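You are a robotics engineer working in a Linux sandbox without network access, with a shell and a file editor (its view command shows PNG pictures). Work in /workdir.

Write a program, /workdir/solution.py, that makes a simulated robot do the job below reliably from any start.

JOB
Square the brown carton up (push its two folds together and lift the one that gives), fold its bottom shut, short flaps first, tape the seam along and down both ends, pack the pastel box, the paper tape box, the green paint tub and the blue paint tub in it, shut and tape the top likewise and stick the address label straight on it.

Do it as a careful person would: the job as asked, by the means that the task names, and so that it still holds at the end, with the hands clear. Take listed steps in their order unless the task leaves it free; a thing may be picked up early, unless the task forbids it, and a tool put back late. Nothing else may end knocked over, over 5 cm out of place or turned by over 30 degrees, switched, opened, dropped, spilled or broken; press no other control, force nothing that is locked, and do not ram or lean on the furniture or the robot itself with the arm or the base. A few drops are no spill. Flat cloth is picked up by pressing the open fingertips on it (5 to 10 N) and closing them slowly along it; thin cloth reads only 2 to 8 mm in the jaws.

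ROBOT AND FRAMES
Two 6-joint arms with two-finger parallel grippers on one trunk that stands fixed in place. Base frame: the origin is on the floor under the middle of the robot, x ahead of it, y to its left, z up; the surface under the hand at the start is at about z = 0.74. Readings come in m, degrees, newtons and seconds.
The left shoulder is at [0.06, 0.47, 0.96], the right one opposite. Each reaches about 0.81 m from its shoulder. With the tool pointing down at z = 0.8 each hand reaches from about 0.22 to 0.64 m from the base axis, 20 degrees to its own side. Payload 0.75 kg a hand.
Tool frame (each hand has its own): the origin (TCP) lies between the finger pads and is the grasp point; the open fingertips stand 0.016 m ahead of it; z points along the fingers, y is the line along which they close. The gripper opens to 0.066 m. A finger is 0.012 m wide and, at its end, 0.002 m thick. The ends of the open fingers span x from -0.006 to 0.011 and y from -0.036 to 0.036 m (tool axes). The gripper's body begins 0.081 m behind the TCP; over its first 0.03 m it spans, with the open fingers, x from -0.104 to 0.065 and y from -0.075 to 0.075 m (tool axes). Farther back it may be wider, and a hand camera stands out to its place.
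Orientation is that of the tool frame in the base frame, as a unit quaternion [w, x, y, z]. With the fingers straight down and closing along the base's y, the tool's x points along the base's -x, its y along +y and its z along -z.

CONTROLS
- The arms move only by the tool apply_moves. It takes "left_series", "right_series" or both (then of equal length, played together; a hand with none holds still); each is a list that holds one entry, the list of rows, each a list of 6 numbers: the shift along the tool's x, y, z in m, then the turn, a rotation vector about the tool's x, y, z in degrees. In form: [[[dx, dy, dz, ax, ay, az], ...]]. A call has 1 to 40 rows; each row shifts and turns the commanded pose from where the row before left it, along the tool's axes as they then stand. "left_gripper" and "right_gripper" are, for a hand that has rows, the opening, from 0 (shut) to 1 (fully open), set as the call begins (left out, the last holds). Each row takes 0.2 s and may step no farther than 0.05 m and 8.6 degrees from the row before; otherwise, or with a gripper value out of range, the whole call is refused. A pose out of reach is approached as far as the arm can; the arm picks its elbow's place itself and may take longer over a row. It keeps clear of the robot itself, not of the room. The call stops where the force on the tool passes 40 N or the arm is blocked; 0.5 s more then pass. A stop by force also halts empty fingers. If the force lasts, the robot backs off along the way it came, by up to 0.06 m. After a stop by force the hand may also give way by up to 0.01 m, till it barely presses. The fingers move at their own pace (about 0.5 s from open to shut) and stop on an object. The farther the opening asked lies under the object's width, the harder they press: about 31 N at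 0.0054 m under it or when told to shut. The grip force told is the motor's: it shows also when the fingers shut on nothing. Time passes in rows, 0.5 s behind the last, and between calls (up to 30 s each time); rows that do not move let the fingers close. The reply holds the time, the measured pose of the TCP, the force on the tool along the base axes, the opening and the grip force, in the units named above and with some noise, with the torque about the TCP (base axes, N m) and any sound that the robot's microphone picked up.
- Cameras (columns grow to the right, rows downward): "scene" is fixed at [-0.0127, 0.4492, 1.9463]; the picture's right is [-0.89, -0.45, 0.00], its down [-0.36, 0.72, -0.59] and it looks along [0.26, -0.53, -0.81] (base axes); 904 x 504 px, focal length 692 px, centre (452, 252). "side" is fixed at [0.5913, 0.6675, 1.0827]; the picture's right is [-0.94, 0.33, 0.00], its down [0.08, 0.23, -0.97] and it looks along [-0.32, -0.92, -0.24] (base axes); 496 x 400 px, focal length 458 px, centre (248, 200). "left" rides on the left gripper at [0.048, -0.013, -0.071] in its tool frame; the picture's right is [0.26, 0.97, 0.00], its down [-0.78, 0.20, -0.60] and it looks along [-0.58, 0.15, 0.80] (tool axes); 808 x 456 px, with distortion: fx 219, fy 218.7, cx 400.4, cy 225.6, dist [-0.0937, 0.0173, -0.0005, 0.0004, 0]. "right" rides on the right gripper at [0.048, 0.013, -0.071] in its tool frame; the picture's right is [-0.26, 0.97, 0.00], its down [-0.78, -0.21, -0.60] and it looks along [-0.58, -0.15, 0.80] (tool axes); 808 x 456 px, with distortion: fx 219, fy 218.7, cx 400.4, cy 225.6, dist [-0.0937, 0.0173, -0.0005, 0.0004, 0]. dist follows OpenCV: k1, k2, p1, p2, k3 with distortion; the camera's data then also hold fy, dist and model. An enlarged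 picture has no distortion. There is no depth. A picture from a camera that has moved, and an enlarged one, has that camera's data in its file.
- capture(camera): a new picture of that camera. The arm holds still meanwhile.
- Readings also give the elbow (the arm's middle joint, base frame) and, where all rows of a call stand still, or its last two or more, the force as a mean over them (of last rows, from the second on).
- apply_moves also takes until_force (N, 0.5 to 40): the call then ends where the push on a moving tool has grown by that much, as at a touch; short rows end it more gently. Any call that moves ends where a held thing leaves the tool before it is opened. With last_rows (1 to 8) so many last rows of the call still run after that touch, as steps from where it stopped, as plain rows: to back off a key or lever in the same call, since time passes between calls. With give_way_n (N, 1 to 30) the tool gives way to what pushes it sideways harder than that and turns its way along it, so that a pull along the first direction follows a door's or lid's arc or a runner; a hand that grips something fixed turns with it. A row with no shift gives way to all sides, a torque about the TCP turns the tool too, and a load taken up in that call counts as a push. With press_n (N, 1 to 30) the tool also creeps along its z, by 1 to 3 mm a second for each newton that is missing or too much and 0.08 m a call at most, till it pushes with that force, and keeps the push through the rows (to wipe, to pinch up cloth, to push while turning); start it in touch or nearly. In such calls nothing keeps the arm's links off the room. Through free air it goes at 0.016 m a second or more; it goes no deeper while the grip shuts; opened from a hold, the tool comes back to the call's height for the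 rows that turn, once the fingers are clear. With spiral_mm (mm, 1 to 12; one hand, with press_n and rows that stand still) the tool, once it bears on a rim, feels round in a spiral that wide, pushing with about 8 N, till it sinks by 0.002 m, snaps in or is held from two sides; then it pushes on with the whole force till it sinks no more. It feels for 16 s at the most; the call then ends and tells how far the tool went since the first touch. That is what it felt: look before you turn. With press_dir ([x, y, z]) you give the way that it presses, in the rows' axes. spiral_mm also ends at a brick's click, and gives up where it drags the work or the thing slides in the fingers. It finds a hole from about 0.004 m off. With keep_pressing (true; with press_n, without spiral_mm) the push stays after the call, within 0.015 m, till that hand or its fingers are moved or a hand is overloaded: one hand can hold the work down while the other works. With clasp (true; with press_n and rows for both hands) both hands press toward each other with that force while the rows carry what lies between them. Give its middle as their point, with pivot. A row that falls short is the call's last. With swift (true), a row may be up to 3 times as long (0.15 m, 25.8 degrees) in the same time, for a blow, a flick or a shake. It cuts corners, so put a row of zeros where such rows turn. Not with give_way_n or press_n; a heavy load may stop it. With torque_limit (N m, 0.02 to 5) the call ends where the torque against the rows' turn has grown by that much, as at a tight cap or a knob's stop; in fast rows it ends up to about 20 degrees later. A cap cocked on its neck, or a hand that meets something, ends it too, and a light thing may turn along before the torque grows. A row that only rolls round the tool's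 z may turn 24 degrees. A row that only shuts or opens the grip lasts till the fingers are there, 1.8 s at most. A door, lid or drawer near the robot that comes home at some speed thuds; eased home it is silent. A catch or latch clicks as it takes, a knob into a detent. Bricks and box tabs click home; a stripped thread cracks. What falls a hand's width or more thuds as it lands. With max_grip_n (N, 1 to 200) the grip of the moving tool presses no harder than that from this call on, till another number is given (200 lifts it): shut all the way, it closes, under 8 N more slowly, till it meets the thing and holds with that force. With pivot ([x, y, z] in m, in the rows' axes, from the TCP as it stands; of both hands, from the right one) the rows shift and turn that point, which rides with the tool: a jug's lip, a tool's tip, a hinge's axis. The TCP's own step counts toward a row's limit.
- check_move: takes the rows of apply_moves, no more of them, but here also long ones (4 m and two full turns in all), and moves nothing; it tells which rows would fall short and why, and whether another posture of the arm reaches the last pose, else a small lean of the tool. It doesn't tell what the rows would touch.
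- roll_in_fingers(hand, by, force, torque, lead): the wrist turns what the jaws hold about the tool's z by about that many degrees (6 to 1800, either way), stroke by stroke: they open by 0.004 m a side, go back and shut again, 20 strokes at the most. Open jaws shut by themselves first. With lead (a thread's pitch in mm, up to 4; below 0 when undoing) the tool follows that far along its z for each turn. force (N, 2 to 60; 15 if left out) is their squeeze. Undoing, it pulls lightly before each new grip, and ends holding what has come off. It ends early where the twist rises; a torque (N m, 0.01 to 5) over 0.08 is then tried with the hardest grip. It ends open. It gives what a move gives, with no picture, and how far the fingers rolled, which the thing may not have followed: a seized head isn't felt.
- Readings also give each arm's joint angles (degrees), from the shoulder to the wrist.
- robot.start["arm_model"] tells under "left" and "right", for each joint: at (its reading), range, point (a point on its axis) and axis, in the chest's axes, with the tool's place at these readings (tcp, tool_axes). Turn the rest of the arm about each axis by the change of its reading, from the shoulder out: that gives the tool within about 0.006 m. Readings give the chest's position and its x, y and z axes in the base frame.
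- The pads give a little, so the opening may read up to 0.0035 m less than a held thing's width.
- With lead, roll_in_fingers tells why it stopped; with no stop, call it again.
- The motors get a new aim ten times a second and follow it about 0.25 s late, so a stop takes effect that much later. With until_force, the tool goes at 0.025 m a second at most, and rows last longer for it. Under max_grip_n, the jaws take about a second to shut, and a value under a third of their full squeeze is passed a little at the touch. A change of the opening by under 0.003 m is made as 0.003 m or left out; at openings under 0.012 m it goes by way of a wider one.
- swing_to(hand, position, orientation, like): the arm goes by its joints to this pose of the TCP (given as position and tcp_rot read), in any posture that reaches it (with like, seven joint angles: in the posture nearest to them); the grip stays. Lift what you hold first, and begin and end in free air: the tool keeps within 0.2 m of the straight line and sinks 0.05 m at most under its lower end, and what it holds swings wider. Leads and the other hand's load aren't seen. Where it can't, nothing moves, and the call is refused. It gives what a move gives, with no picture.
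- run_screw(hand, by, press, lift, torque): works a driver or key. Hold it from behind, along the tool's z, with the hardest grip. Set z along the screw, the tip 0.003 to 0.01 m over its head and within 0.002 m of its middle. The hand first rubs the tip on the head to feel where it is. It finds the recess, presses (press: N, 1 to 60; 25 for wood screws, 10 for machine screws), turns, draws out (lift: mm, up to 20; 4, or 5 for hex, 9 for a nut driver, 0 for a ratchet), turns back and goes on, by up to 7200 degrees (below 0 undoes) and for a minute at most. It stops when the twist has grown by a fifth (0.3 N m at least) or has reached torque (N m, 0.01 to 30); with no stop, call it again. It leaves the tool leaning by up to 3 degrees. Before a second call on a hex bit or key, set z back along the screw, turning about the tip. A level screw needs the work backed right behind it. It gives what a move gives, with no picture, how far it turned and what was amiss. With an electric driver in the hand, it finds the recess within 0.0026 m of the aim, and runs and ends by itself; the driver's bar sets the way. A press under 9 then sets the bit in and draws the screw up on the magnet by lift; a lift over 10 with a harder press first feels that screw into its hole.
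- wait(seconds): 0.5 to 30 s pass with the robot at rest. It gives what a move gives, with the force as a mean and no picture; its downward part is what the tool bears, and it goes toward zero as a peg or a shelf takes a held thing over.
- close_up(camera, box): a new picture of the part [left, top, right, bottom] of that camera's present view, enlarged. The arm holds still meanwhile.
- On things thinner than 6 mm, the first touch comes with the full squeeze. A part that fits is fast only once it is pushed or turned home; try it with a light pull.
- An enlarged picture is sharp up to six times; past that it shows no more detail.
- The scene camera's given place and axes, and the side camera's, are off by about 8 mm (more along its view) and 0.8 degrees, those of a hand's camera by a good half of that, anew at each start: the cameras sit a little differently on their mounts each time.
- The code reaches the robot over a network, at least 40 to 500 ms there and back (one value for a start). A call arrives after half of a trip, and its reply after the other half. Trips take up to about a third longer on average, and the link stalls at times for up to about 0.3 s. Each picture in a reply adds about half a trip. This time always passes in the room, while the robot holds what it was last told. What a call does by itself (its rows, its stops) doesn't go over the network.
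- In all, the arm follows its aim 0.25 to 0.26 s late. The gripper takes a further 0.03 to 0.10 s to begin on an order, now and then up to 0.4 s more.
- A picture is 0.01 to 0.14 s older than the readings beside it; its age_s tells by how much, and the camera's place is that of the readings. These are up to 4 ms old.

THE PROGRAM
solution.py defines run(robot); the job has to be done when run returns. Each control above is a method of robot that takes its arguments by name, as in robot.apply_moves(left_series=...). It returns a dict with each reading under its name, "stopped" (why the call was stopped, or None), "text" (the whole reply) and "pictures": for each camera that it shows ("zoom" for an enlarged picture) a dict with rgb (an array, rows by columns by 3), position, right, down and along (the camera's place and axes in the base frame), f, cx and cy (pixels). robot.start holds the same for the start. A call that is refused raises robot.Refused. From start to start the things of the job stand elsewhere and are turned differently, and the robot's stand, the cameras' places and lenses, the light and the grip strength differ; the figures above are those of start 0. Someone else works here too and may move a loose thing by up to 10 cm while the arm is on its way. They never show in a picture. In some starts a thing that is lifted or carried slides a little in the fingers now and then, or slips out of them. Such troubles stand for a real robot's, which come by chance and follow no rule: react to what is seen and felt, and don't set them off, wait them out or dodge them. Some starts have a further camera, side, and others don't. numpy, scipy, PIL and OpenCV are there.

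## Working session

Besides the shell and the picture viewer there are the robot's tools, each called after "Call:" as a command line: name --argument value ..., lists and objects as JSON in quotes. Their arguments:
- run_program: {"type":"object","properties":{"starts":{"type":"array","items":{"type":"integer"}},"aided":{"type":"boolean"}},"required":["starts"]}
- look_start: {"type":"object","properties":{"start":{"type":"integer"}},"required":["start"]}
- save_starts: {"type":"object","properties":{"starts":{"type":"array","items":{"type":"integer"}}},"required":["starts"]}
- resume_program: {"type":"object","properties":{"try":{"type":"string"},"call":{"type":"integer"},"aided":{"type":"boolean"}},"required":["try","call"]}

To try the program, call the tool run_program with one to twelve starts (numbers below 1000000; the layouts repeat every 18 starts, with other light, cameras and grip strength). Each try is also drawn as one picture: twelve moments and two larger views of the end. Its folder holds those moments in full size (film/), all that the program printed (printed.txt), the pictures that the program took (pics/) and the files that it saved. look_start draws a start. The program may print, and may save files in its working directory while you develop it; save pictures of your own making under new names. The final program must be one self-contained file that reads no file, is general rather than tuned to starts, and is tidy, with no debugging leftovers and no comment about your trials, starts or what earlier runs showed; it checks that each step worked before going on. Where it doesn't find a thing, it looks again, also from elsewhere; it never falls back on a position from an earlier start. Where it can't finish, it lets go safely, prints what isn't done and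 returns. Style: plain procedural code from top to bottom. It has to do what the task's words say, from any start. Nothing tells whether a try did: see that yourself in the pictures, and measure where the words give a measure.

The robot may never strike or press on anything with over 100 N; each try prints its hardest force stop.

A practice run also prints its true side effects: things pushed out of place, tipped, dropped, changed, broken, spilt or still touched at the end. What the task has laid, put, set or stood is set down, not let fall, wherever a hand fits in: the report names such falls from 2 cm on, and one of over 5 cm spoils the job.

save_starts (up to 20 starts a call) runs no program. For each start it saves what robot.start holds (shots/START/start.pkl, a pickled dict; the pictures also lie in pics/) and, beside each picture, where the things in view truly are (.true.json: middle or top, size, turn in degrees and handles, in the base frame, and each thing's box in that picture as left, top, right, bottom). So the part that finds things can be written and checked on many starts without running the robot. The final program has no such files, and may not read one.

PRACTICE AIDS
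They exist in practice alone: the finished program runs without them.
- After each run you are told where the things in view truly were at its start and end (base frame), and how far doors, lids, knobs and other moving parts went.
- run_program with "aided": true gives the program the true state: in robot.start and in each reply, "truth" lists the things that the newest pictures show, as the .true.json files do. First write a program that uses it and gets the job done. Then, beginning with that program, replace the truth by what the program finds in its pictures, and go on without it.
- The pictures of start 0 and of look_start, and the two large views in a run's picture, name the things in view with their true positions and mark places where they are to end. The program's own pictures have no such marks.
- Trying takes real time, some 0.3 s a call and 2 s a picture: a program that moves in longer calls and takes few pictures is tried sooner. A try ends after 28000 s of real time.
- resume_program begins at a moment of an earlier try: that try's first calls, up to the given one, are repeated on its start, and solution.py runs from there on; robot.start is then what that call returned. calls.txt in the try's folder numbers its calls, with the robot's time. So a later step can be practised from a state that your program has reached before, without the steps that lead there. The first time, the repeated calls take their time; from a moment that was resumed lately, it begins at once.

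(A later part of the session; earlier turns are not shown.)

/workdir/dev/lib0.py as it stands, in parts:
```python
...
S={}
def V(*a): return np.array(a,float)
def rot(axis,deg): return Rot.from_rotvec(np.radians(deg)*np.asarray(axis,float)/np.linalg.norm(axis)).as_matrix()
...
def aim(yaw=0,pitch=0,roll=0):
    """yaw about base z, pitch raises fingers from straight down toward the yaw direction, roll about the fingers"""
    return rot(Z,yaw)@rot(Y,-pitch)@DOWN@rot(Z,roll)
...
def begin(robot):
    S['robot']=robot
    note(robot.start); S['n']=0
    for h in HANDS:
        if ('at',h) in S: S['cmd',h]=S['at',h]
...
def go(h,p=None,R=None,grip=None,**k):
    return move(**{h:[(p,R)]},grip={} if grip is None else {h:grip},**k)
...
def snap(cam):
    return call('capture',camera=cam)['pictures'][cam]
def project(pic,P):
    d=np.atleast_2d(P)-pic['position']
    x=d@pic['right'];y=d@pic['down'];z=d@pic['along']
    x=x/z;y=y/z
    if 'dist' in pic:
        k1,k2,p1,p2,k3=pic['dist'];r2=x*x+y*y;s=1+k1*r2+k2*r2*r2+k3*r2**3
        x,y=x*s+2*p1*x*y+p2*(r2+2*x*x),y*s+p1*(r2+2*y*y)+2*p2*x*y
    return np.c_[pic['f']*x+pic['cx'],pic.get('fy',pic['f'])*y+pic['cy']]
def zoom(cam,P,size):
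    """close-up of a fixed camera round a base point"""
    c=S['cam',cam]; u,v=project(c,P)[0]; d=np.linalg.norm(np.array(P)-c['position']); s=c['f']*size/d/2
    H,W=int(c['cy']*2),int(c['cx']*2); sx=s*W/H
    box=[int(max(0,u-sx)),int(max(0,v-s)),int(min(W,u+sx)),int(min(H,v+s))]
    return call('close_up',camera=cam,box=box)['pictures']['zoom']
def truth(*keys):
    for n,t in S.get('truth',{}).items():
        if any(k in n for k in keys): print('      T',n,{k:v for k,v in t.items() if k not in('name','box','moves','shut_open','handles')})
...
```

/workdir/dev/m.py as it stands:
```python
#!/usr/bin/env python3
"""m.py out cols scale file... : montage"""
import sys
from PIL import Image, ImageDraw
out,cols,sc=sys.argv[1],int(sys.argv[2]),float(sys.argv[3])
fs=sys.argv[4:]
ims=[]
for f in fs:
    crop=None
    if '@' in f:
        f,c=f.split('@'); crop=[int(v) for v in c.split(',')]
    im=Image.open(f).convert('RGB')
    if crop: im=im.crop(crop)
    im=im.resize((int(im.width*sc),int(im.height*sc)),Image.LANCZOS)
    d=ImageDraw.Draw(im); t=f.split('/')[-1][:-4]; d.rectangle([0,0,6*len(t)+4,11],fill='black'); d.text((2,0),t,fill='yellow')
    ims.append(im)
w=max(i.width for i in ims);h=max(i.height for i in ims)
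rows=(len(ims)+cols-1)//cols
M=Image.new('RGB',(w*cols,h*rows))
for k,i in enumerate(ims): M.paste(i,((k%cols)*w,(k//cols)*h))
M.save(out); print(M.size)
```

View /workdir/pics/a.png

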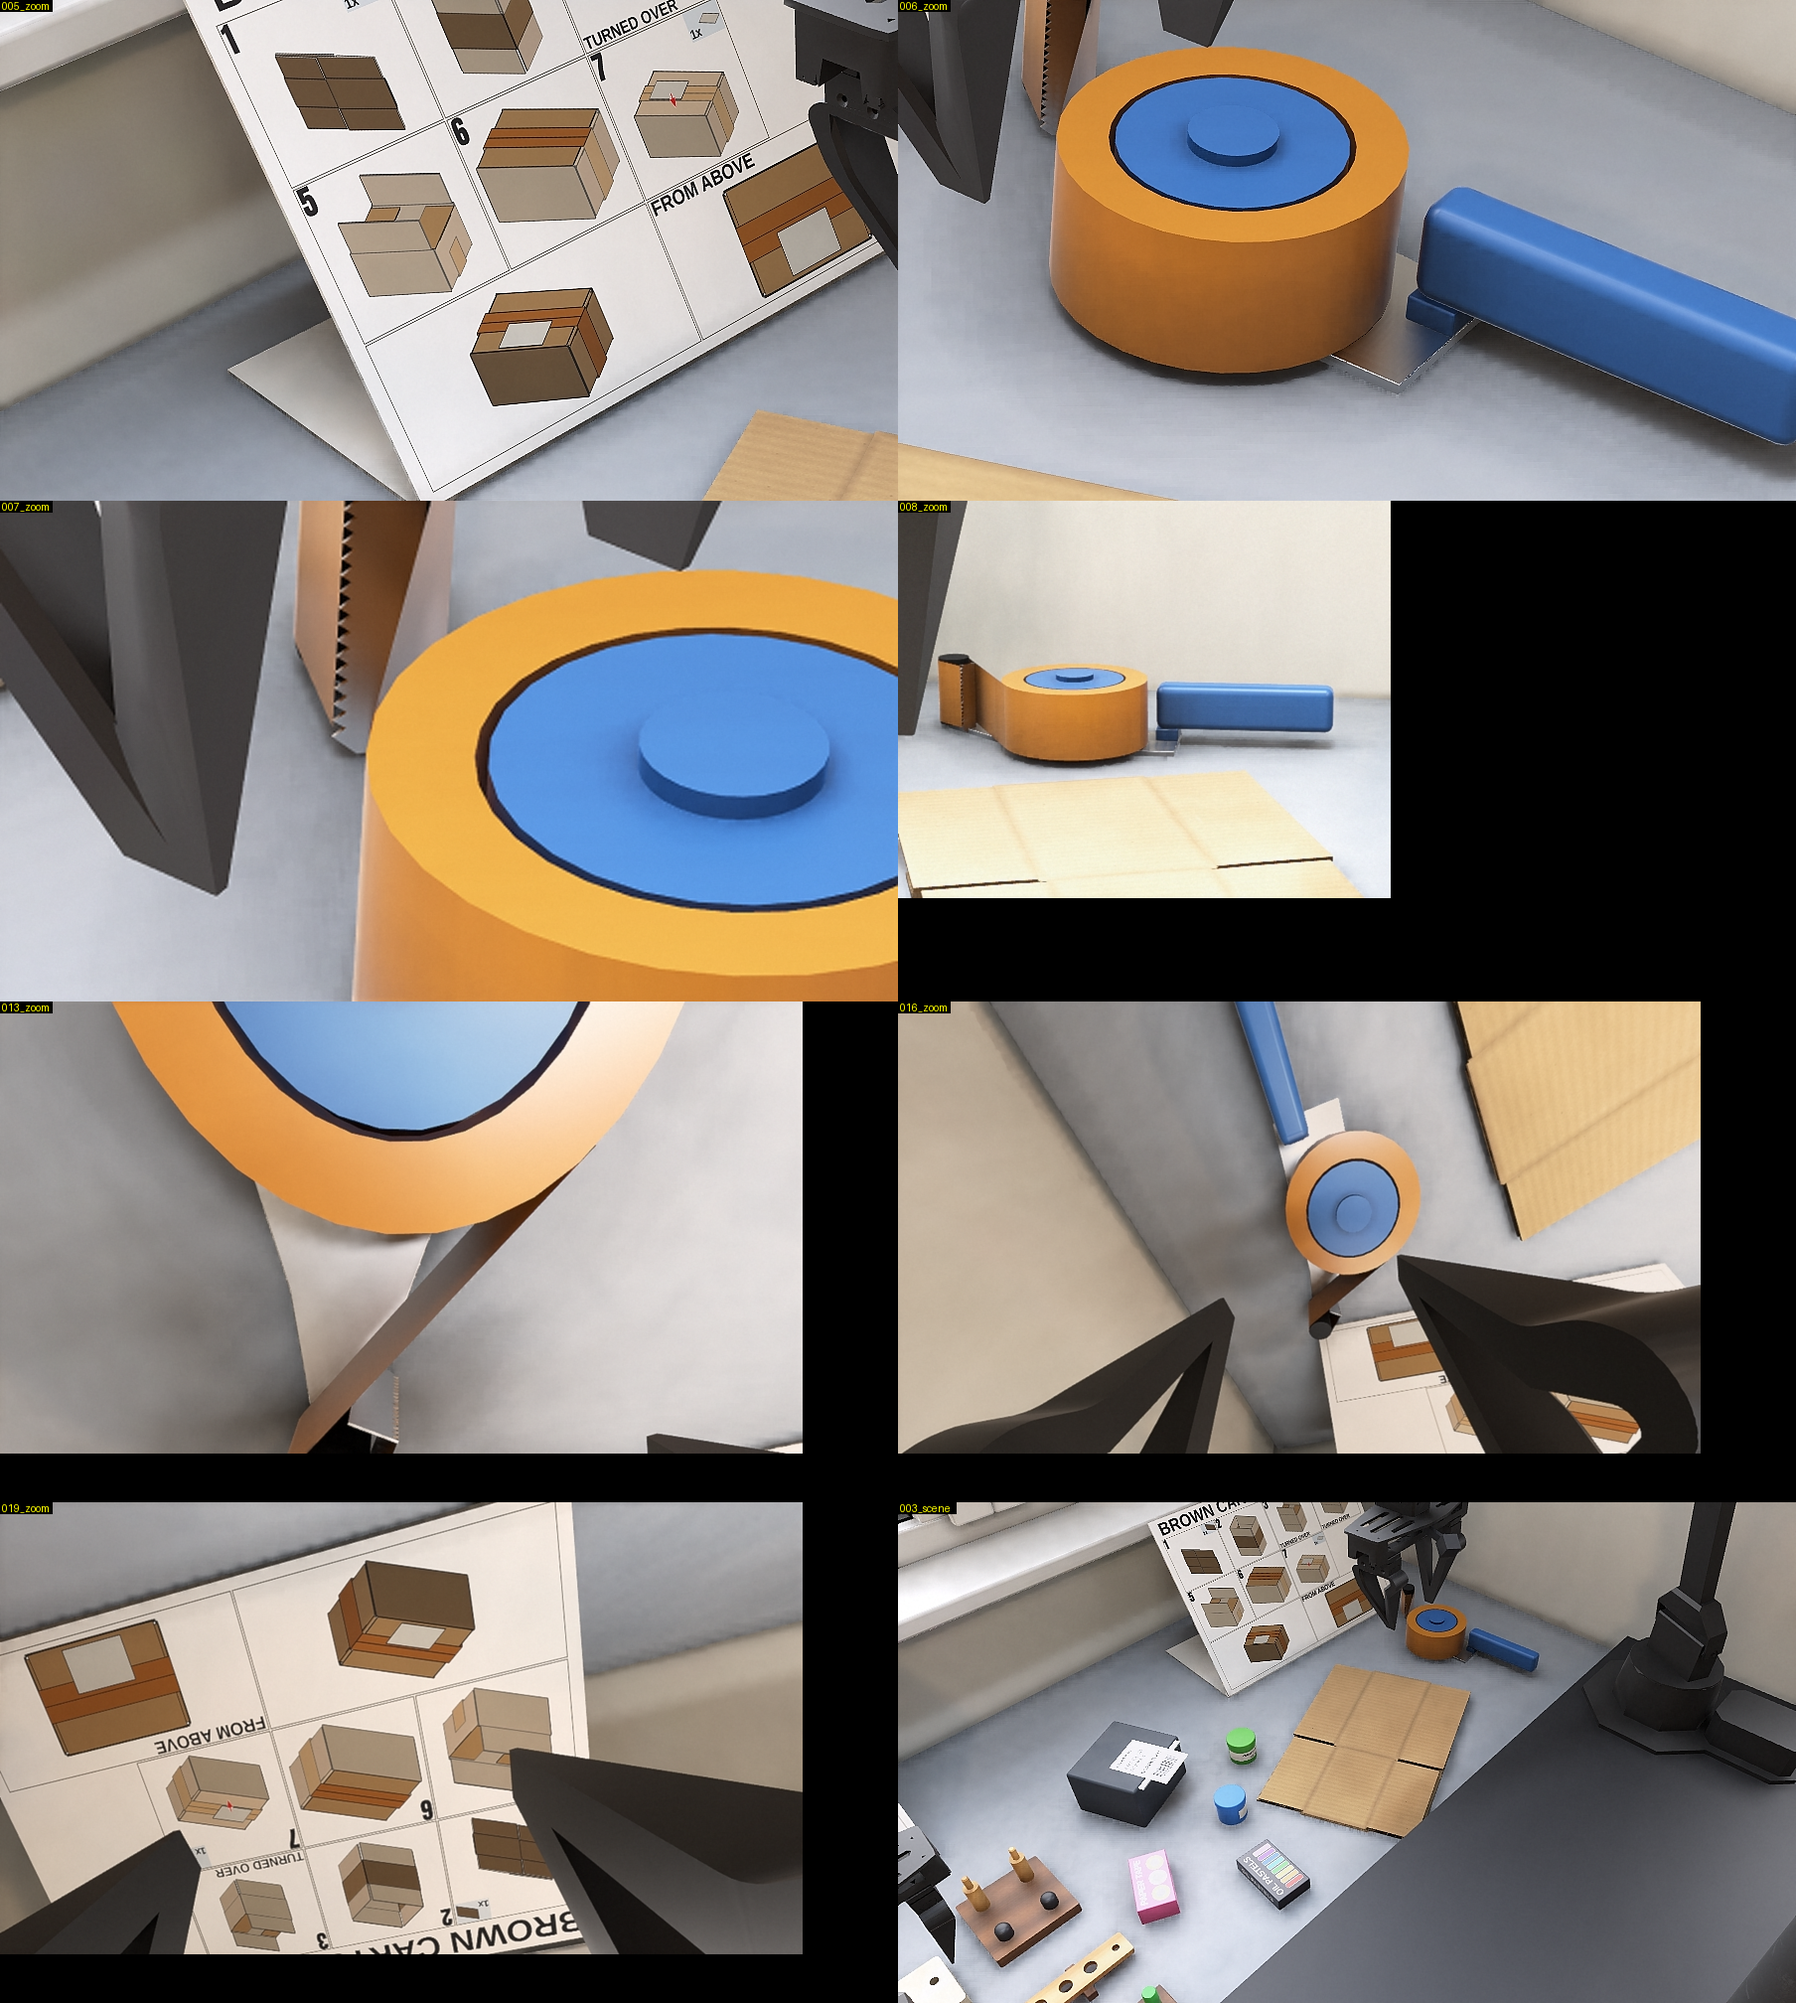

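```bash
cd /workdir && cat > dev/kin.py <<'EOF'
import sys; sys.path.insert(0,'/workdir/dev')
from lib0 import *
LIM=np.array([[-175,175],[-104,70],[2,178],[-175,175],[-105,126],[-175,175]],float)
def shoulder(h): return V(0.06,0.47 if h=='left' else -0.47,0.96)
def fk(h,q):
    s=-1 if h=='left' else 1
    R=rot(Z,s*q[0]); p=shoulder(h); pts=[p]
    R=R@rot(Y,q[1]); p=p+R@V(0.06,0,0.3); pts.append(p)
    R=R@rot(Y,q[2]-90); p=p+R@V(0.3,0,0); pts.append(p)
    R=R@rot(X,s*q[3])@rot(Y,q[4])@rot(X,s*q[5]); p=p+R@V(0.2,0,0); pts.append(p)
    return p,R@np.array([[0,0,1],[0,1,0],[-1,0,0.]]),pts
def ik(h,p,R,near=None):
    s=-1 if h=='left' else 1
    w=p-0.2*R[:,2]-shoulder(h)
    q0=np.degrees(np.arctan2(w[1],w[0])); r=np.hypot(w[0],w[1]); d=np.hypot(r,w[2]); a=np.hypot(.06,.3); b=0.3
    if d>a+b-1e-4: return None
    el=np.degrees(np.arctan2(w[2],r))+np.degrees(np.arccos((a*a+d*d-b*b)/(2*a*d)))
    q1=np.degrees(np.arctan2(.3,.06))-el
    inner=np.degrees(np.arccos((a*a+b*b-d*d)/(2*a*b)))
    q2=(180-inner)-el-q1+90
    M=(rot(Z,q0)@rot(Y,q1+q2-90)).T@R@np.array([[0,0,1],[0,1,0],[-1,0,0.]]).T
    import warnings
    with warnings.catch_warnings():
        warnings.simplefilter('ignore'); e=Rot.from_matrix(M).as_euler('XYX',degrees=True)
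    wrap=lambda a:(a+180)%360-180
    c=[V(s*q0,q1,q2,s*e[0],e[1],s*e[2]),V(s*q0,q1,q2,wrap(s*e[0]+180),-e[1],wrap(s*e[2]+180))]
    ref=V(0,0,90,0,80,0) if near is None else near
    return min(c,key=lambda q:np.abs(q-ref)[3:].sum())
def okq(q): return q is not None and (q>=LIM[:,0]).all() and (q<=LIM[:,1]).all()
if __name__=='__main__':
    for h,q in (('left',[57.4,44.55,35.11,-0.04,101.31,57.3]),('right',[16.17,.38,96.94,-.07,83.32,16.05]),('right',[41,1,116,-50,37,75])):
        p,R,_=fk(h,q); print(p,np.round(R,3).tolist(),ik(h,p,R))
EOF
python3 dev/kin.py
cat > dev/camerr.py <<'EOF'
import sys; sys.path.insert(0,'/workdir/dev')
from lib0 import *
from scipy.optimize import least_squares
for s in range(18):
    d=pickle.load(open(f'/workdir/shots/{s}/start.pkl','rb'))
    out=[]
    for cam in ('left','right','scene'):
        pic=d['pictures'][cam]; th=json.load(open(f'/workdir/shots/{s}/pics/000_{cam}.true.json'))['things']
        obs=[]
        for t in th:
            if 'box' in t and 'size' in t and 'centre' in t and any(k in t['name'] for k in('box','label')):
                c=np.array([[i,j,k] for i in(-.5,.5) for j in (-.5,.5) for k in (-.5,.5)])*t['size']@rot(Z,t['yaw']).T+t['centre']
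                b=t['box']
                if b[0]>0 and b[1]>0 and b[2]<pic['rgb'].shape[1] and b[3]<pic['rgb'].shape[0]: obs.append((c,b))
        if len(obs)<2: out.append(cam+' -'); continue
        def res(x):
            Rr=Rot.from_rotvec(x[:3]).as_matrix(); p=dict(pic,position=pic['position']+x[3:],right=Rr@pic['right'],down=Rr@pic['down'],along=Rr@pic['along'])
            r=[]
            for c,b in obs:
                u=project(p,c); r+=list(np.r_[u.min(0),u.max(0)]-b)
            return np.r_[r,x[3:]/0.01]
        f=least_squares(res,np.zeros(6))
        out.append('%s n%d rot %s sh %s rms %.1f'%(cam,len(obs),np.round(np.degrees(f.x[:3]),1),np.round(f.x[3:]*1000),np.sqrt(np.mean(f.fun**2))))
    print(s,' | '.join(out))
EOF
python3 dev/camerr.py
```

```text
[0.35372384 0.01097095 0.98557509] [[-1.0, 0.002, -0.009], [0.002, 1.0, 0.015], [0.009, 0.015, -1.0]] [ 57.4   44.55  35.11  -0.04 101.31  57.3 ]
[ 0.40324169 -0.37072662  1.02138484] [[-1.0, -0.002, -0.01], [-0.002, 1.0, -0.004], [0.01, -0.004, -1.0]] [16.17  0.38 96.94 -0.07 83.32 16.05]
[ 0.45235341 -0.2511031   0.98126017] [[-0.707, -0.004, 0.707], [-0.002, 1.0, 0.004], [-0.707, 0.001, -0.707]] [ 41.   1. 116. -50.  37.  75.]
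0 left n4 rot [-2.1  1.5 -4.5] sh [-2.  9.  3.] rms 1.2 | right n2 rot [-1.1 -3.9  5.7] sh [ -1. -50.  30.] rms 4.6 | scene n4 rot [-1.3  0.7  3. ] sh [-27.  21.  52.] rms 7.8
1 left n2 rot [1.1 5.7 3. ] sh [ 5. -4. 13.] rms 0.7 | right - | scene n3 rot [ 1.5 -0.8 -1.3] sh [-9. 14. 16.] rms 1.4
2 left n3 rot [ 3.  -0.7 -0.5] sh [-1. -2. -2.] rms 0.7 | right - | scene n3 rot [-1.4 -0.6 -0.4] sh [-4.  1.  4.] rms 0.4
3 left n3 rot [ 1.8  0.2 -0.3] sh [2. 4. 0.] rms 0.4 | right - | scene n3 rot [ 1.   0.3 -0.3] sh [5. 4. 9.] rms 0.5
4 left n3 rot [-0.2  0.6  1.7] sh [-3.  1.  8.] rms 0.7 | right - | scene n3 rot [-2.2 -2.3  7. ] sh [-102.   18.   66.] rms 9.5
5 left n4 rot [-1.3  1.2  2.6] sh [ -4. -19.   5.] rms 1.2 | right n4 rot [-17.8  -2.6  -6.1] sh [-20. 129.  45.] rms 10.4 | scene n3 rot [ 0.4 -0.  -0.2] sh [-2.  1. -1.] rms 0.3
6 left n3 rot [-2.1 -0.1 -3.3] sh [ 8.  3. -4.] rms 0.7 | right n2 rot [ 0.2 -1.1 -2.4] sh [-26.  16.  -3.] rms 1.8 | scene n3 rot [ 0.1  0.1 -0.6] sh [-15.  10.   6.] rms 0.9
7 left n3 rot [ 0.3  2.6 -3.4] sh [1. 4. 6.] rms 0.5 | right - | scene n3 rot [ 0.5 -0.8  3.8] sh [-39. -17.  10.] rms 4.6
8 left n4 rot [ 0.1  1.6 -1.3] sh [-1.  1.  7.] rms 1.6 | right n2 rot [40.7  7.6  6.8] sh [  61. -132. -245.] rms 20.2 | scene n4 rot [ 0.7 -0.5 -0.6] sh [-6.  1.  4.] rms 0.5
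9 left n3 rot [ 0.2 -1.  -0.1] sh [ 6.  2. -1.] rms 0.3 | right n2 rot [ 0.1 -4.5  0.3] sh [ -2.  -0. -29.] rms 1.4 | scene n3 rot [ 6.  -1.4 -7. ] sh [-8. -2. 59.] rms 13.6
10 left n3 rot [ 1.5 -1.6 -5.6] sh [-14.  -9.  12.] rms 3.8 | right n2 rot [-2.7  0.1  0.2] sh [-10.  -4.   4.] rms 1.6 | scene n3 rot [ 0.1 -0.1  0.4] sh [ 7. -1.  2.] rms 0.4
11 left n3 rot [-1.4 -3.1 -0.9] sh [ -2.  -5. -11.] rms 0.6 | right - | scene n3 rot [-0.  -0.3 -0.2] sh [-9. -1.  6.] rms 0.6
12 left n3 rot [-1.2 -0.5  0.4] sh [-1. -4. -1.] rms 1.7 | right - | scene n4 rot [ 0.2  2.6 -2.9] sh [20. 23. 10.] rms 15.4
13 left n3 rot [ 1.  -2.7  3.3] sh [ 3. -8. -8.] rms 0.6 | right n3 rot [ 0.3  3.7 -5.6] sh [ -6. -11.  54.] rms 7.9 | scene n3 rot [-0.1  0.4 -0.5] sh [-3. -1. -4.] rms 0.5
14 left n3 rot [-0.2 -0.9  1.6] sh [-1. 14.  9.] rms 1.0 | right n3 rot [ 0.2 -3.9 -5.4] sh [-55. -18.  23.] rms 7.4 | scene n3 rot [ 0.5 -0.4 -0.3] sh [-9.  4. -2.] rms 0.6
15 left n4 rot [0.7 0.7 1.1] sh [ 4. -9.  3.] rms 1.6 | right n2 rot [ 2.7 -5.3  3.7] sh [  5. -16. -20.] rms 1.7 | scene n4 rot [-0.2  0.5 -0.4] sh [-14.  18.  11.] rms 1.9
16 left n4 rot [3.1 1.1 1.6] sh [ 6. -5. -5.] rms 1.3 | right n3 rot [ 0.7  0.3 -0.9] sh [ -7. -11.  -4.] rms 3.2 | scene n4 rot [-0.6 -0.4  0.7] sh [-11.   6.  10.] rms 1.4
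17 left n3 rot [-1.1  0.2 -0.7] sh [3. 2. 6.] rms 1.2 | right n3 rot [-3.3  3.4  1.9] sh [  6. -24.  84.] rms 6.2 | scene n3 rot [ 0.2 -0.1  0.2] sh [7. 6. 3.] rms 0.6
```

```bash
cd /workdir && cat > dev/tools.py <<'EOF'
import sys; sys.path.insert(0,'/workdir/dev')
from kin import *
from PIL import Image
def load(f):
    d=json.load(open(f[:-4]+'.json')); d={k:(np.array(v) if isinstance(v,list) else v) for k,v in d.items()}
    d['rgb']=np.array(Image.open(f).convert('RGB')); return d
def rectify(pic,o,ax,ay,w,h,res=0.0005,grid=0.01):
    """image centred at o, ax to the right, ay up"""
    W,H=int(w/res),int(h/res)
    u,v=np.meshgrid((np.arange(W)-W/2)*res,-(np.arange(H)-H/2)*res)
    P=o+u.reshape(-1,1)*ax+v.reshape(-1,1)*ay
    m=project(pic,P).reshape(H,W,2).astype(np.float32)
    im=cv2.remap(pic['rgb'],m[...,0],m[...,1],cv2.INTER_CUBIC)
    if grid:
        for k in range(-60,61):
            x=int(W/2+k*grid/res); y=int(H/2-k*grid/res)
            L=10 if k%5==0 else 4
            cv2.line(im,(x,0),(x,L),(255,0,0),1); cv2.line(im,(0,y),(L,y),(255,0,0),1)
            if k%5==0:
                ov=im.copy(); cv2.line(ov,(x,0),(x,H),(255,0,0),1); cv2.line(ov,(0,y),(W,y),(255,0,0),1); im=cv2.addWeighted(ov,.35,im,.65,0)
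                cv2.putText(im,str(int(k*grid*1000)),(x+2,20),0,.35,(255,0,0)); cv2.putText(im,str(int(k*grid*1000)),(12,y-2),0,.35,(255,0,0))
    return im
EOF
python3 - <<'EOF'
import sys; sys.path.insert(0,'/workdir/dev')
from tools import *
p=load('/workdir/runs/004_start7/pics/016_zoom.png'); R=rot(Z,4)
a=rectify(p,V(.437,-.494,.793),R[:,0],R[:,1],.4,.2)
p=load('/workdir/shots/4/pics/000_scene.png'); R=rot(Z,10)
b=rectify(p,V(.406,-.571,.793),R[:,0],R[:,1],.4,.2)
p=load('/workdir/runs/002_start0/pics/013_right.png'); R=rot(Z,19)
c=rectify(p,V(.468,-.6,.793),R[:,0],R[:,1],.4,.2)
p=load('/workdir/runs/004_start7/pics/008_zoom.png'); R=rot(Z,4)
d=rectify(p,V(.437,-.494,.769)-0.03*R[:,1],R[:,0],Z,.4,.2)
Image.fromarray(np.vstack([np.hstack([a,b]),np.hstack([c,d])])).save('/workdir/pics/a.png')
EOF
```

```text
(no output)
```

View /workdir/pics/a.png

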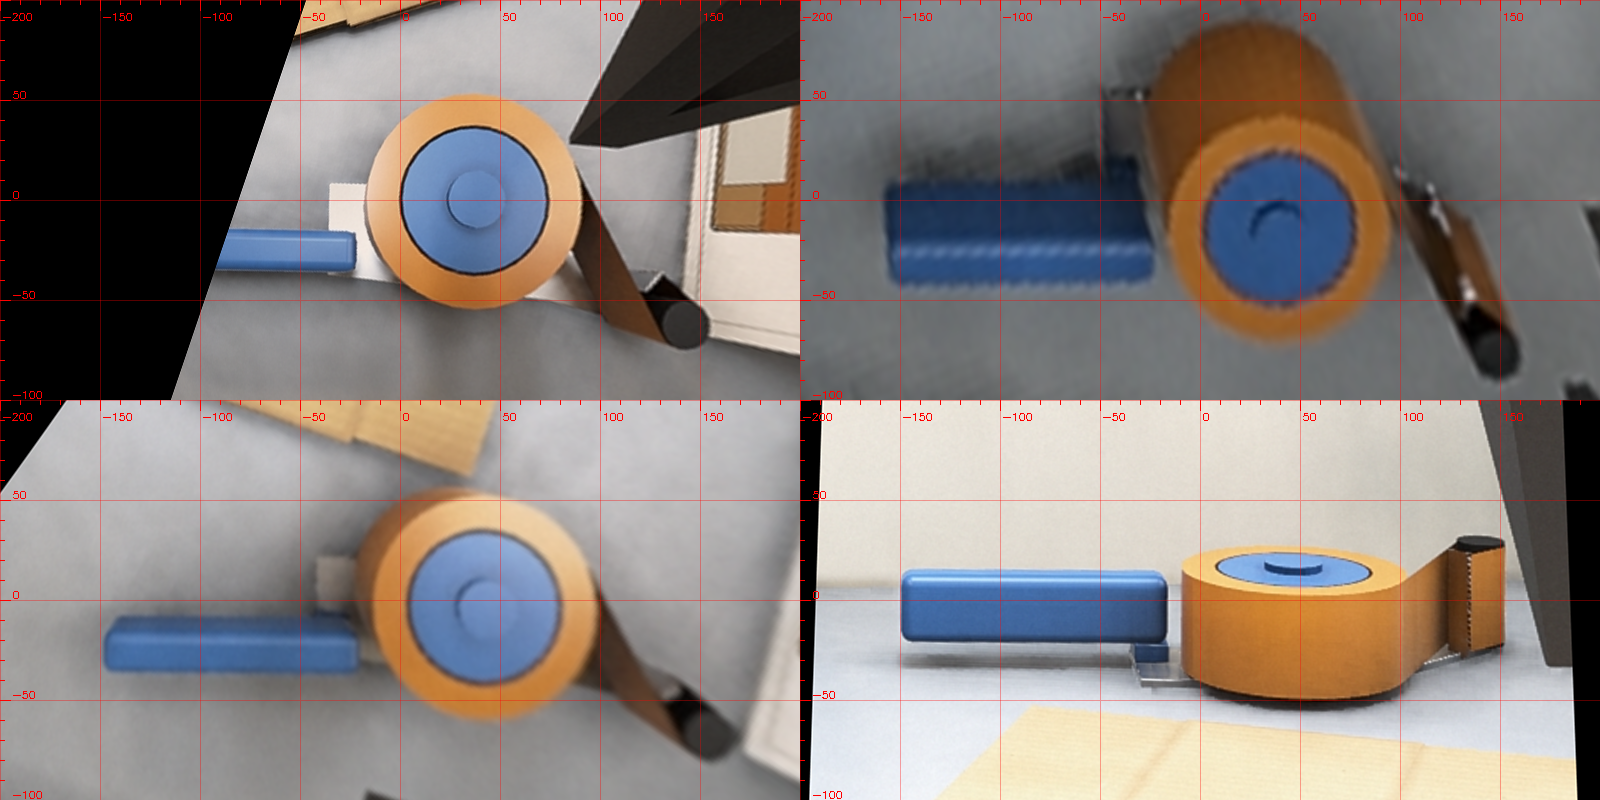

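```bash
cd /workdir && cat >> dev/lib0.py <<'EOF'
def settle(h,p,R=None,n=2,tol=0.002):
    """close the loop on the reading"""
    for _ in range(n):
        a,A=S['at',h]; c,C=S['cmd',h]
        if np.linalg.norm(a-p)<tol: break
        go(h,c+(p-a),C if R is None else R@A.T@C,hold=1)
def gun_R(dyaw,beta):
    """gun axes for pulling toward yaw dyaw with the handle beta above level"""
    d=rot(Z,dyaw)@X; b=np.radians(beta)
    x=-d*np.cos(b)-Z*np.sin(b); y=-d*np.sin(b)+Z*np.cos(b)
    return np.c_[x,y,np.cross(x,y)]
EOF
cat > dev/e2.py <<'EOF'
GAM=30
ROLLER=V(0.1415,-0.051,0.0); GRIP=V(-0.05,-0.015,-0.006)
def tool_for(roller,G):
    return roller+G@(GRIP-ROLLER), G@aim(0,GAM)
def run(robot):
    begin(robot)
    S['cam','scene']=robot.start['pictures']['scene']; S['cam','side']=robot.start['pictures']['side']
    go('left',V(0.3,0.35,1.0),aim(0,0))
    G=rot(Z,4); c=V(.437,-.494,.769)
    p,R=c+G@GRIP,G@aim(0,GAM)
    go('right',p-0.10*R[:,2]+0.03*Z,R,grip=0.05)
    snap('right')
    go('right',p-0.04*R[:,2],step=0.02); settle('right',p-0.04*R[:,2]); snap('right')
    go('right',p,step=0.02); settle('right',p); snap('right')
    zoom('scene',p,0.12)
    go('right',grip=0,hold=4); snap('right'); truth('gun')
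    go('right',p+0.15*Z,step=0.02); snap('right'); truth('gun'); zoom('scene',p+0.15*Z,0.25)
    p2,R2=tool_for(V(0.40,-0.33,0.85),gun_R(114,45))
    go('right',p2,R2,step=0.03,turn=5); snap('right'); truth('gun'); zoom('scene',V(0.4,-0.3,0.9),0.3); zoom('scene',V(0.4,-0.33,0.85),0.1)
    p2,R2=tool_for(V(0.42,-0.32,0.79),gun_R(114,45))
    go('right',p2,R2,step=0.02); snap('right'); truth('gun')
    go('right',p2-0.03*Z,step=0.01); snap('right'); truth('gun'); zoom('scene',V(0.42,-0.3,0.77),0.15)
    go('right',p2-0.045*Z,step=0.01); snap('right'); truth('gun')
    d=rot(Z,114)@X
    go('right',p2-0.045*Z+0.08*d,step=0.01); snap('right'); truth('gun'); zoom('scene',V(0.42,-0.3,0.77),0.2)
    go('right',p2-0.045*Z+0.12*d,step=0.01); snap('right'); truth('gun','brown carton'); zoom('scene',V(0.42,-0.3,0.77),0.2)
    go('right',p2+0.02*Z+0.12*d,step=0.01); snap('right'); truth('gun'); zoom('scene',V(0.42,-0.3,0.77),0.25)
EOF
cat dev/lib0.py dev/e2.py > solution.py; python3 - <<'EOF'
import sys; sys.path.insert(0,'/workdir/dev')
from kin import *
exec(open('/workdir/dev/e2.py').read())
G=rot(Z,4); c=V(.437,-.494,.769)
print(ik('right',c+G@GRIP,G@aim(0,GAM)))
for r in (V(0.40,-0.33,0.85),V(0.42,-0.32,0.76),V(0.37,-0.21,0.76)): 
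    p,R=tool_for(r,gun_R(114,45)); print(p,p-0.2*R[:,2],ik('right',p,R))
EOF
```

```text
[-12.21020014  18.64298788 145.70353908 -31.40282626 -15.53834633  16.33057796]
[ 0.3607585  -0.22711059  1.01086679] [ 0.17376716 -0.23296203  1.08157747] [  64.36116746   -6.54012815  134.20297902  -88.85621991   56.14050087 -106.89751527]
[ 0.3807585  -0.21711059  0.92086679] [ 0.19376716 -0.22296203  0.99157747] [  61.565154     11.14691758  135.6998895  -103.95928762   56.39026659  -83.67383221]
[ 0.3307585  -0.10711059  0.92086679] [ 0.14376716 -0.11296203  0.99157747] [ 76.79624851  21.90646748 116.50383037 -86.60141601  64.84339297 -94.20948092]
```

Call:
run_program --starts '[7]' --aided true

```text
start 7: the program ran to its end; ended at 27 s after 35 calls; force stops 0; side effects: kit gun is still touched; picture: runs/005_start7/film.png
truly, at the start (base frame, m): brown carton middle [0.351, -0.136, 0.742], turned -66.0 degrees; pastel box middle [0.305, 0.077, 0.75], turned -4.0 degrees; brown carton inside top [0.311, -0.154, 0.813], turned -66.0 degrees; paper tape box middle [0.4, 0.196, 0.755], turned -26.0 degrees; green paint tub middle [0.51, -0.047, 0.76], turned -75.0 degrees; blue paint tub middle [0.429, 0.042, 0.76], turned 22.0 degrees; address label middle [0.535, 0.093, 0.815], turned -66.0 degrees; brown carton back wall middle [0.407, -0.264, 0.751], turned to 178.0 degrees (shut 90.0, open 0.0); brown carton back top flap middle [0.486, -0.23, 0.751], turned to 0.0 degrees (shut 90.0, open 0.0); brown carton back bottom flap middle [0.328, -0.299, 0.751], turned to 0.0 degrees (shut 90.0, open 0.0); brown carton front top flap middle [0.431, -0.102, 0.742], turned to 0.0 degrees (shut 90.0, open 0.0); brown carton left wall middle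 [0.339, -0.108, 0.748], turned to 2.0 degrees (shut 90.0, open 0.0); brown carton front bottom flap middle [0.272, -0.17, 0.742], turned to 0.0 degrees (shut 90.0, open 0.0); brown carton left top flap middle [0.415, -0.076, 0.748], turned to 0.0 degrees (shut 90.0, open 0.0); blue tape gun middle [0.437, -0.494, 0.769], turned 4.0 degrees; brown carton left bottom flap middle [0.264, -0.141, 0.748], turned to 0.0 degrees (shut 90.0, open 0.0)
truly, at the end (base frame, m): brown carton middle [0.351, -0.136, 0.742], turned -66.0 degrees; pastel box middle [0.305, 0.077, 0.75], turned -4.0 degrees; brown carton inside top [0.311, -0.154, 0.813], turned -66.0 degrees; paper tape box middle [0.4, 0.196, 0.755], turned -26.0 degrees; green paint tub middle [0.51, -0.047, 0.76], turned -75.0 degrees; blue paint tub middle [0.429, 0.042, 0.76], turned 22.0 degrees; address label middle [0.535, 0.093, 0.815], turned -66.0 degrees; blue tape gun middle [0.307, -0.341, 0.939], turned -37.0 degrees; brown carton back bottom flap middle [0.328, -0.299, 0.751], turned to 0.0 degrees (shut 90.0, open 0.0); pink brush pen cap middle [0.267, 0.37, 0.768], turned -90.0 degrees; orange brush pen cap middle [0.267, 0.33, 0.768], turned -90.0 degrees; blue brush pen cap middle [0.267, 0.41, 0.768], turned -90.0 degrees; green brush pen cap middle [0.267, 0.29, 0.768], turned -90.0 degrees; brown carton front bottom flap middle [0.272, -0.17, 0.742], turned to 0.0 degrees (shut 90.0, open 0.0); brown carton back wall middle [0.407, -0.264, 0.751], turned to 178.0 degrees (shut 90.0, open 0.0); red brush pen cap middle [0.267, 0.45, 0.768], turned -90.0 degrees
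truly, parts that move: brown carton back wall turns from 90 (shut) to 0 (open) degrees: 178 at the start, 178 to 178 on the way, 178 at the end; brown carton back top flap turns from 90 (shut) to 0 (open) degrees: 0 at the start, 0 to 0 on the way, 0 at the end; brown carton back bottom flap turns from 90 (shut) to 0 (open) degrees: 0 at the start, 0 to 0 on the way, 0 at the end; brown carton front top flap turns from 90 (shut) to 0 (open) degrees: 0 at the start, 0 to 0 on the way, 0 at the end; brown carton left wall turns from 90 (shut) to 0 (open) degrees: 2 at the start, 2 to 2 on the way, 2 at the end; brown carton front bottom flap turns from 90 (shut) to 0 (open) degrees: 0 at the start, 0 to 0 on the way, 0 at the end; brown carton left top flap turns from 90 (shut) to 0 (open) degrees: 0 at the start, 0 to 0 on the way, 0 at the end; brown carton left bottom flap turns from 90 (shut) to 0 (open) degrees: 0 at the start, 0 to 0 on the way, 0 at the end
[-46.2   7.6  40.8] F [6.4 0.9 1.2] gap 0.0217 q [ 19 -24 150  28   2  53]
      T blue tape gun {'centre': [0.423, -0.394, 0.964], 'size': [0.307, 0.125, 0.058], 'yaw': -36.0, 'tilt': 56, 'foot_top_z': [0.858, 1.07]}
   >> None ["right hand out of reach, approached as far as the arm can: row 1 (row 1: the arm can't take that pose from this posture; short by 0.009 m and 0.0 degrees)"]
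 22  r at [ 0.375  -0.3616  0.9595] err [  -5.8 -144.5   38.6] ang [-46.3   7.5  40.9] F [6.6 1.7 1.2] gap 0.0217 q [ 19 -24 150  28   1  53]
      T blue tape gun {'centre': [0.422, -0.394, 0.964], 'size': [0.307, 0.125, 0.058], 'yaw': -36.0, 'tilt': 56, 'foot_top_z': [0.858, 1.069]}
 25  r at [ 0.3769 -0.369   0.9533] err [  -3.9 -151.9   47.4] ang [-46.6   8.   39.2] F [ 0.8 -1.9  2.9] gap 0.0217 q [ 18 -23 151  17  -1  64]
      T blue tape gun {'centre': [0.424, -0.404, 0.958], 'size': [0.307, 0.125, 0.058], 'yaw': -38.0, 'tilt': 55, 'foot_top_z': [0.854, 1.062]}
 27  r at [ 0.3077 -0.3565  0.9146] err [ -40.5 -212.5    8.7] ang [-46.3   7.8  40.8] F [ 9.7  6.9 -2.4] gap 0.0217 q [ 32 -29 165  55 -12  35]
      T blue tape gun {'centre': [0.355, -0.392, 0.917], 'size': [0.307, 0.125, 0.058], 'yaw': -37.0, 'tilt': 55, 'foot_top_z': [0.811, 1.023]}
 30  r at [ 0.2734 -0.3486  0.8978] err [ -58.6 -241.1   -8.1] ang [-46.6   7.6  40.4] F [ 8.6  8.4 -4.3] gap 0.0217 q [ 48 -30 170  69 -24  33]
      T brown carton {'centre': [0.351, -0.136, 0.742], 'size': [0.2, 0.101, 0.004], 'yaw': -66.0, 'tilt': 0, 'foot_top_z': [0.74, 0.743]}
      T brown carton inside {'top': [0.311, -0.154, 0.813], 'size': [0.188, 0.128], 'yaw': -66.0}
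      T blue tape gun {'centre': [0.32, -0.385, 0.899], 'size': [0.307, 0.125, 0.058], 'yaw': -37.0, 'tilt': 55, 'foot_top_z': [0.795, 1.004]}
      T brown carton back bottom flap {'centre': [0.328, -0.299, 0.751], 'axis': [0.4, -0.92, 0.0], 'pivot': [0.361, -0.285, 0.751], 'now': 0.0}
      T brown carton back wall {'centre': [0.407, -0.264, 0.751], 'axis': [-0.92, -0.4, 0.0], 'pivot': [0.447, -0.356, 0.749], 'now': 178.0}
      T brown carton front bottom flap {'centre': [0.272, -0.17, 0.742], 'axis': [-0.4, 0.92, 0.0], 'pivot': [0.305, -0.156, 0.742], 'now': 0.0}
 33  r at [ 0.2608 -0.3068  0.9382] err [ -71.2 -199.3  -32.7] ang [-47.2   7.6  40.3] F [  2.1  -4.8 -10.4] gap 0.0217 q [ 66 -33 161 104 -37   6]
      T blue tape gun {'centre': [0.307, -0.342, 0.938], 'size': [0.307, 0.125, 0.058], 'yaw': -37.0, 'tilt': 54, 'foot_top_z': [0.835, 1.042]}
```

```bash
cd /workdir; head -22 runs/005_start7/printed.txt | cut -c1-260; P=runs/005_start7/pics; ls $P | grep png | tr '\n' ' '; dev/m.py pics/a.png 3 0.7 $(ls $P/*.png | sed -n '5,16p')
```

```text
  1  l at [0.3001 0.3477 0.9983] err [ 0.1 -2.3 -1.7] ang [-0.1  0.7 -0.1] F [ 9.7 -5.6  3.7] gap 0.0661 q [ 27 -15 118   0  78  26]
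  2  r at [ 0.3411 -0.5107  0.8794] err [ 2.8  5.2 -0.2] ang [0.6 0.4 0.9] F [ 9.7 -2.8 -0.7] gap 0.0502 q [-16 -16 150  32  20 -48]
  4  r at [ 0.3643 -0.51    0.8007] err [-3.9  3.8  3.1] ang [ 0.6 -0.1  0.1] F [-9.7  1.3  4.3] gap 0.0502 q [ -13    7  151  125   11 -140]
  5  r at [ 0.3696 -0.5129  0.7966] err [-2.5  4.8  2. ] ang [ 0.6 -0.  -0.2] F [-8.6  5.   4.4] gap 0.0502 q [ -14    9  149  126   11 -141]
  7  r at [ 0.3851 -0.5096  0.7646] err [-3.1  2.9  1.6] ang [ 0.6  0.1 -0.2] F [-7.8  0.4  6.3] gap 0.0502 q [ -12   18  146  147   16 -162]
  8  r at [ 0.3887 -0.5107  0.7627] err [-2.5  4.6  1.3] ang [ 0.6 -0.   0.1] F [-8.1  3.7  6.2] gap 0.0502 q [ -12   19  145  147   16 -162]
 11  r at [ 0.389  -0.5104  0.7627] err [-2.2  4.9  1.3] ang [0.6 0.1 0.5] F [-8.7  3.   4.3] gap 0.0217 q [ -12   19  145  146   16 -161]
      T blue tape gun {'centre': [0.438, -0.496, 0.769], 'size': [0.307, 0.125, 0.058], 'yaw': 5.0, 'tilt': 0, 'foot_top_z': [0.74, 0.798]}
 13  r at [ 0.3812 -0.5091  0.9   ] err [ -7.    3.4 -13. ] ang [1.1 2.  0.2] F [  0.1   0.9 -14.1] gap 0.0217 q [-12 -11 140  21  26 -33]
      T blue tape gun {'centre': [0.432, -0.491, 0.9], 'size': [0.307, 0.125, 0.058], 'yaw': 5.0, 'tilt': 8, 'foot_top_z': [0.848, 0.953]}
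   >> None ["right hand out of reach, approached as far as the arm can: row 16 (row 16: the arm can't take that pose from this posture; short by 0.009 m and 4.0 degrees)"]
 16  r at [ 0.3741 -0.3601  0.959 ] err [  13.3 -133.   -51.9] ang [-45.9   8.   41.4] F [10.6  4.6 -2.5] gap 0.0217 q [ 18 -24 150  30   2  51]
      T blue tape gun {'centre': [0.422, -0.393, 0.963], 'size': [0.307, 0.125, 0.058], 'yaw': -36.0, 'tilt': 56, 'foot_top_z': [0.855, 1.07]}
   >> None ["right hand out of reach, approached as far as the arm can: row 1 (row 1: the arm can't take that pose from this posture; short by 0.011 m and 0.0 degrees)"]
 20  r at [ 0.3753 -0.3612  0.96  ] err [  -5.5 -144.1    9.1] ang [-46.2   7.6  40.8] F [6.4 0.9 1.2] gap 0.0217 q [ 19 -24 150  28   2  53]
      T blue tape gun {'centre': [0.423, -0.394, 0.964], 'size': [0.307, 0.125, 0.058], 'yaw': -36.0, 'tilt': 56, 'foot_top_z': [0.858, 1.07]}
   >> None ["right hand out of reach, approached as far as the arm can: row 1 (row 1: the arm can't take that pose from this posture; short by 0.009 m and 0.0 degrees)"]
 22  r at [ 0.375  -0.3616  0.9595] err [  -5.8 -144.5   38.6] ang [-46.3   7.5  40.9] F [6.6 1.7 1.2] gap 0.0217 q [ 19 -24 150  28   1  53]
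      T blue tape gun {'centre': [0.422, -0.394, 0.964], 'size': [0.307, 0.125, 0.058], 'yaw': -36.0, 'tilt': 56, 'foot_top_z': [0.858, 1.069]}
 25  r at [ 0.3769 -0.369   0.9533] err [  -3.9 -151.9   47.4] ang [-46.6   8.   39.2] F [ 0.8 -1.9  2.9] gap 0.0217 q [ 18 -23 151  17  -1  64]
      T blue tape gun {'centre': [0.424, -0.404, 0.958], 'size': [0.307, 0.125, 0.058], 'yaw': -38.0, 'tilt': 55, 'foot_top_z': [0.854, 1.062]}
 27  r at [ 0.3077 -0.3565  0.9146] err [ -40.5 -212.5    8.7] ang [-46.3   7.8  40.8] F [ 9.7  6.9 -2.4] gap 0.0217 q [ 32 -29 165  55 -12  35]
000_left.png 000_right.png 000_scene.png 000_side.png 003_right.png 007_right.png 010_right.png 011_zoom.png 013_right.png 016_right.png 017_zoom.png 019_right.png 020_zoom.png 021_zoom.png 024_right.png 026_right.png 027_zoom.png 029_right.png 031_right.png 032_zoom.png 035_right.png 036_zoom.png 038_right.png 039_zoom.png (1896, 1408)
```

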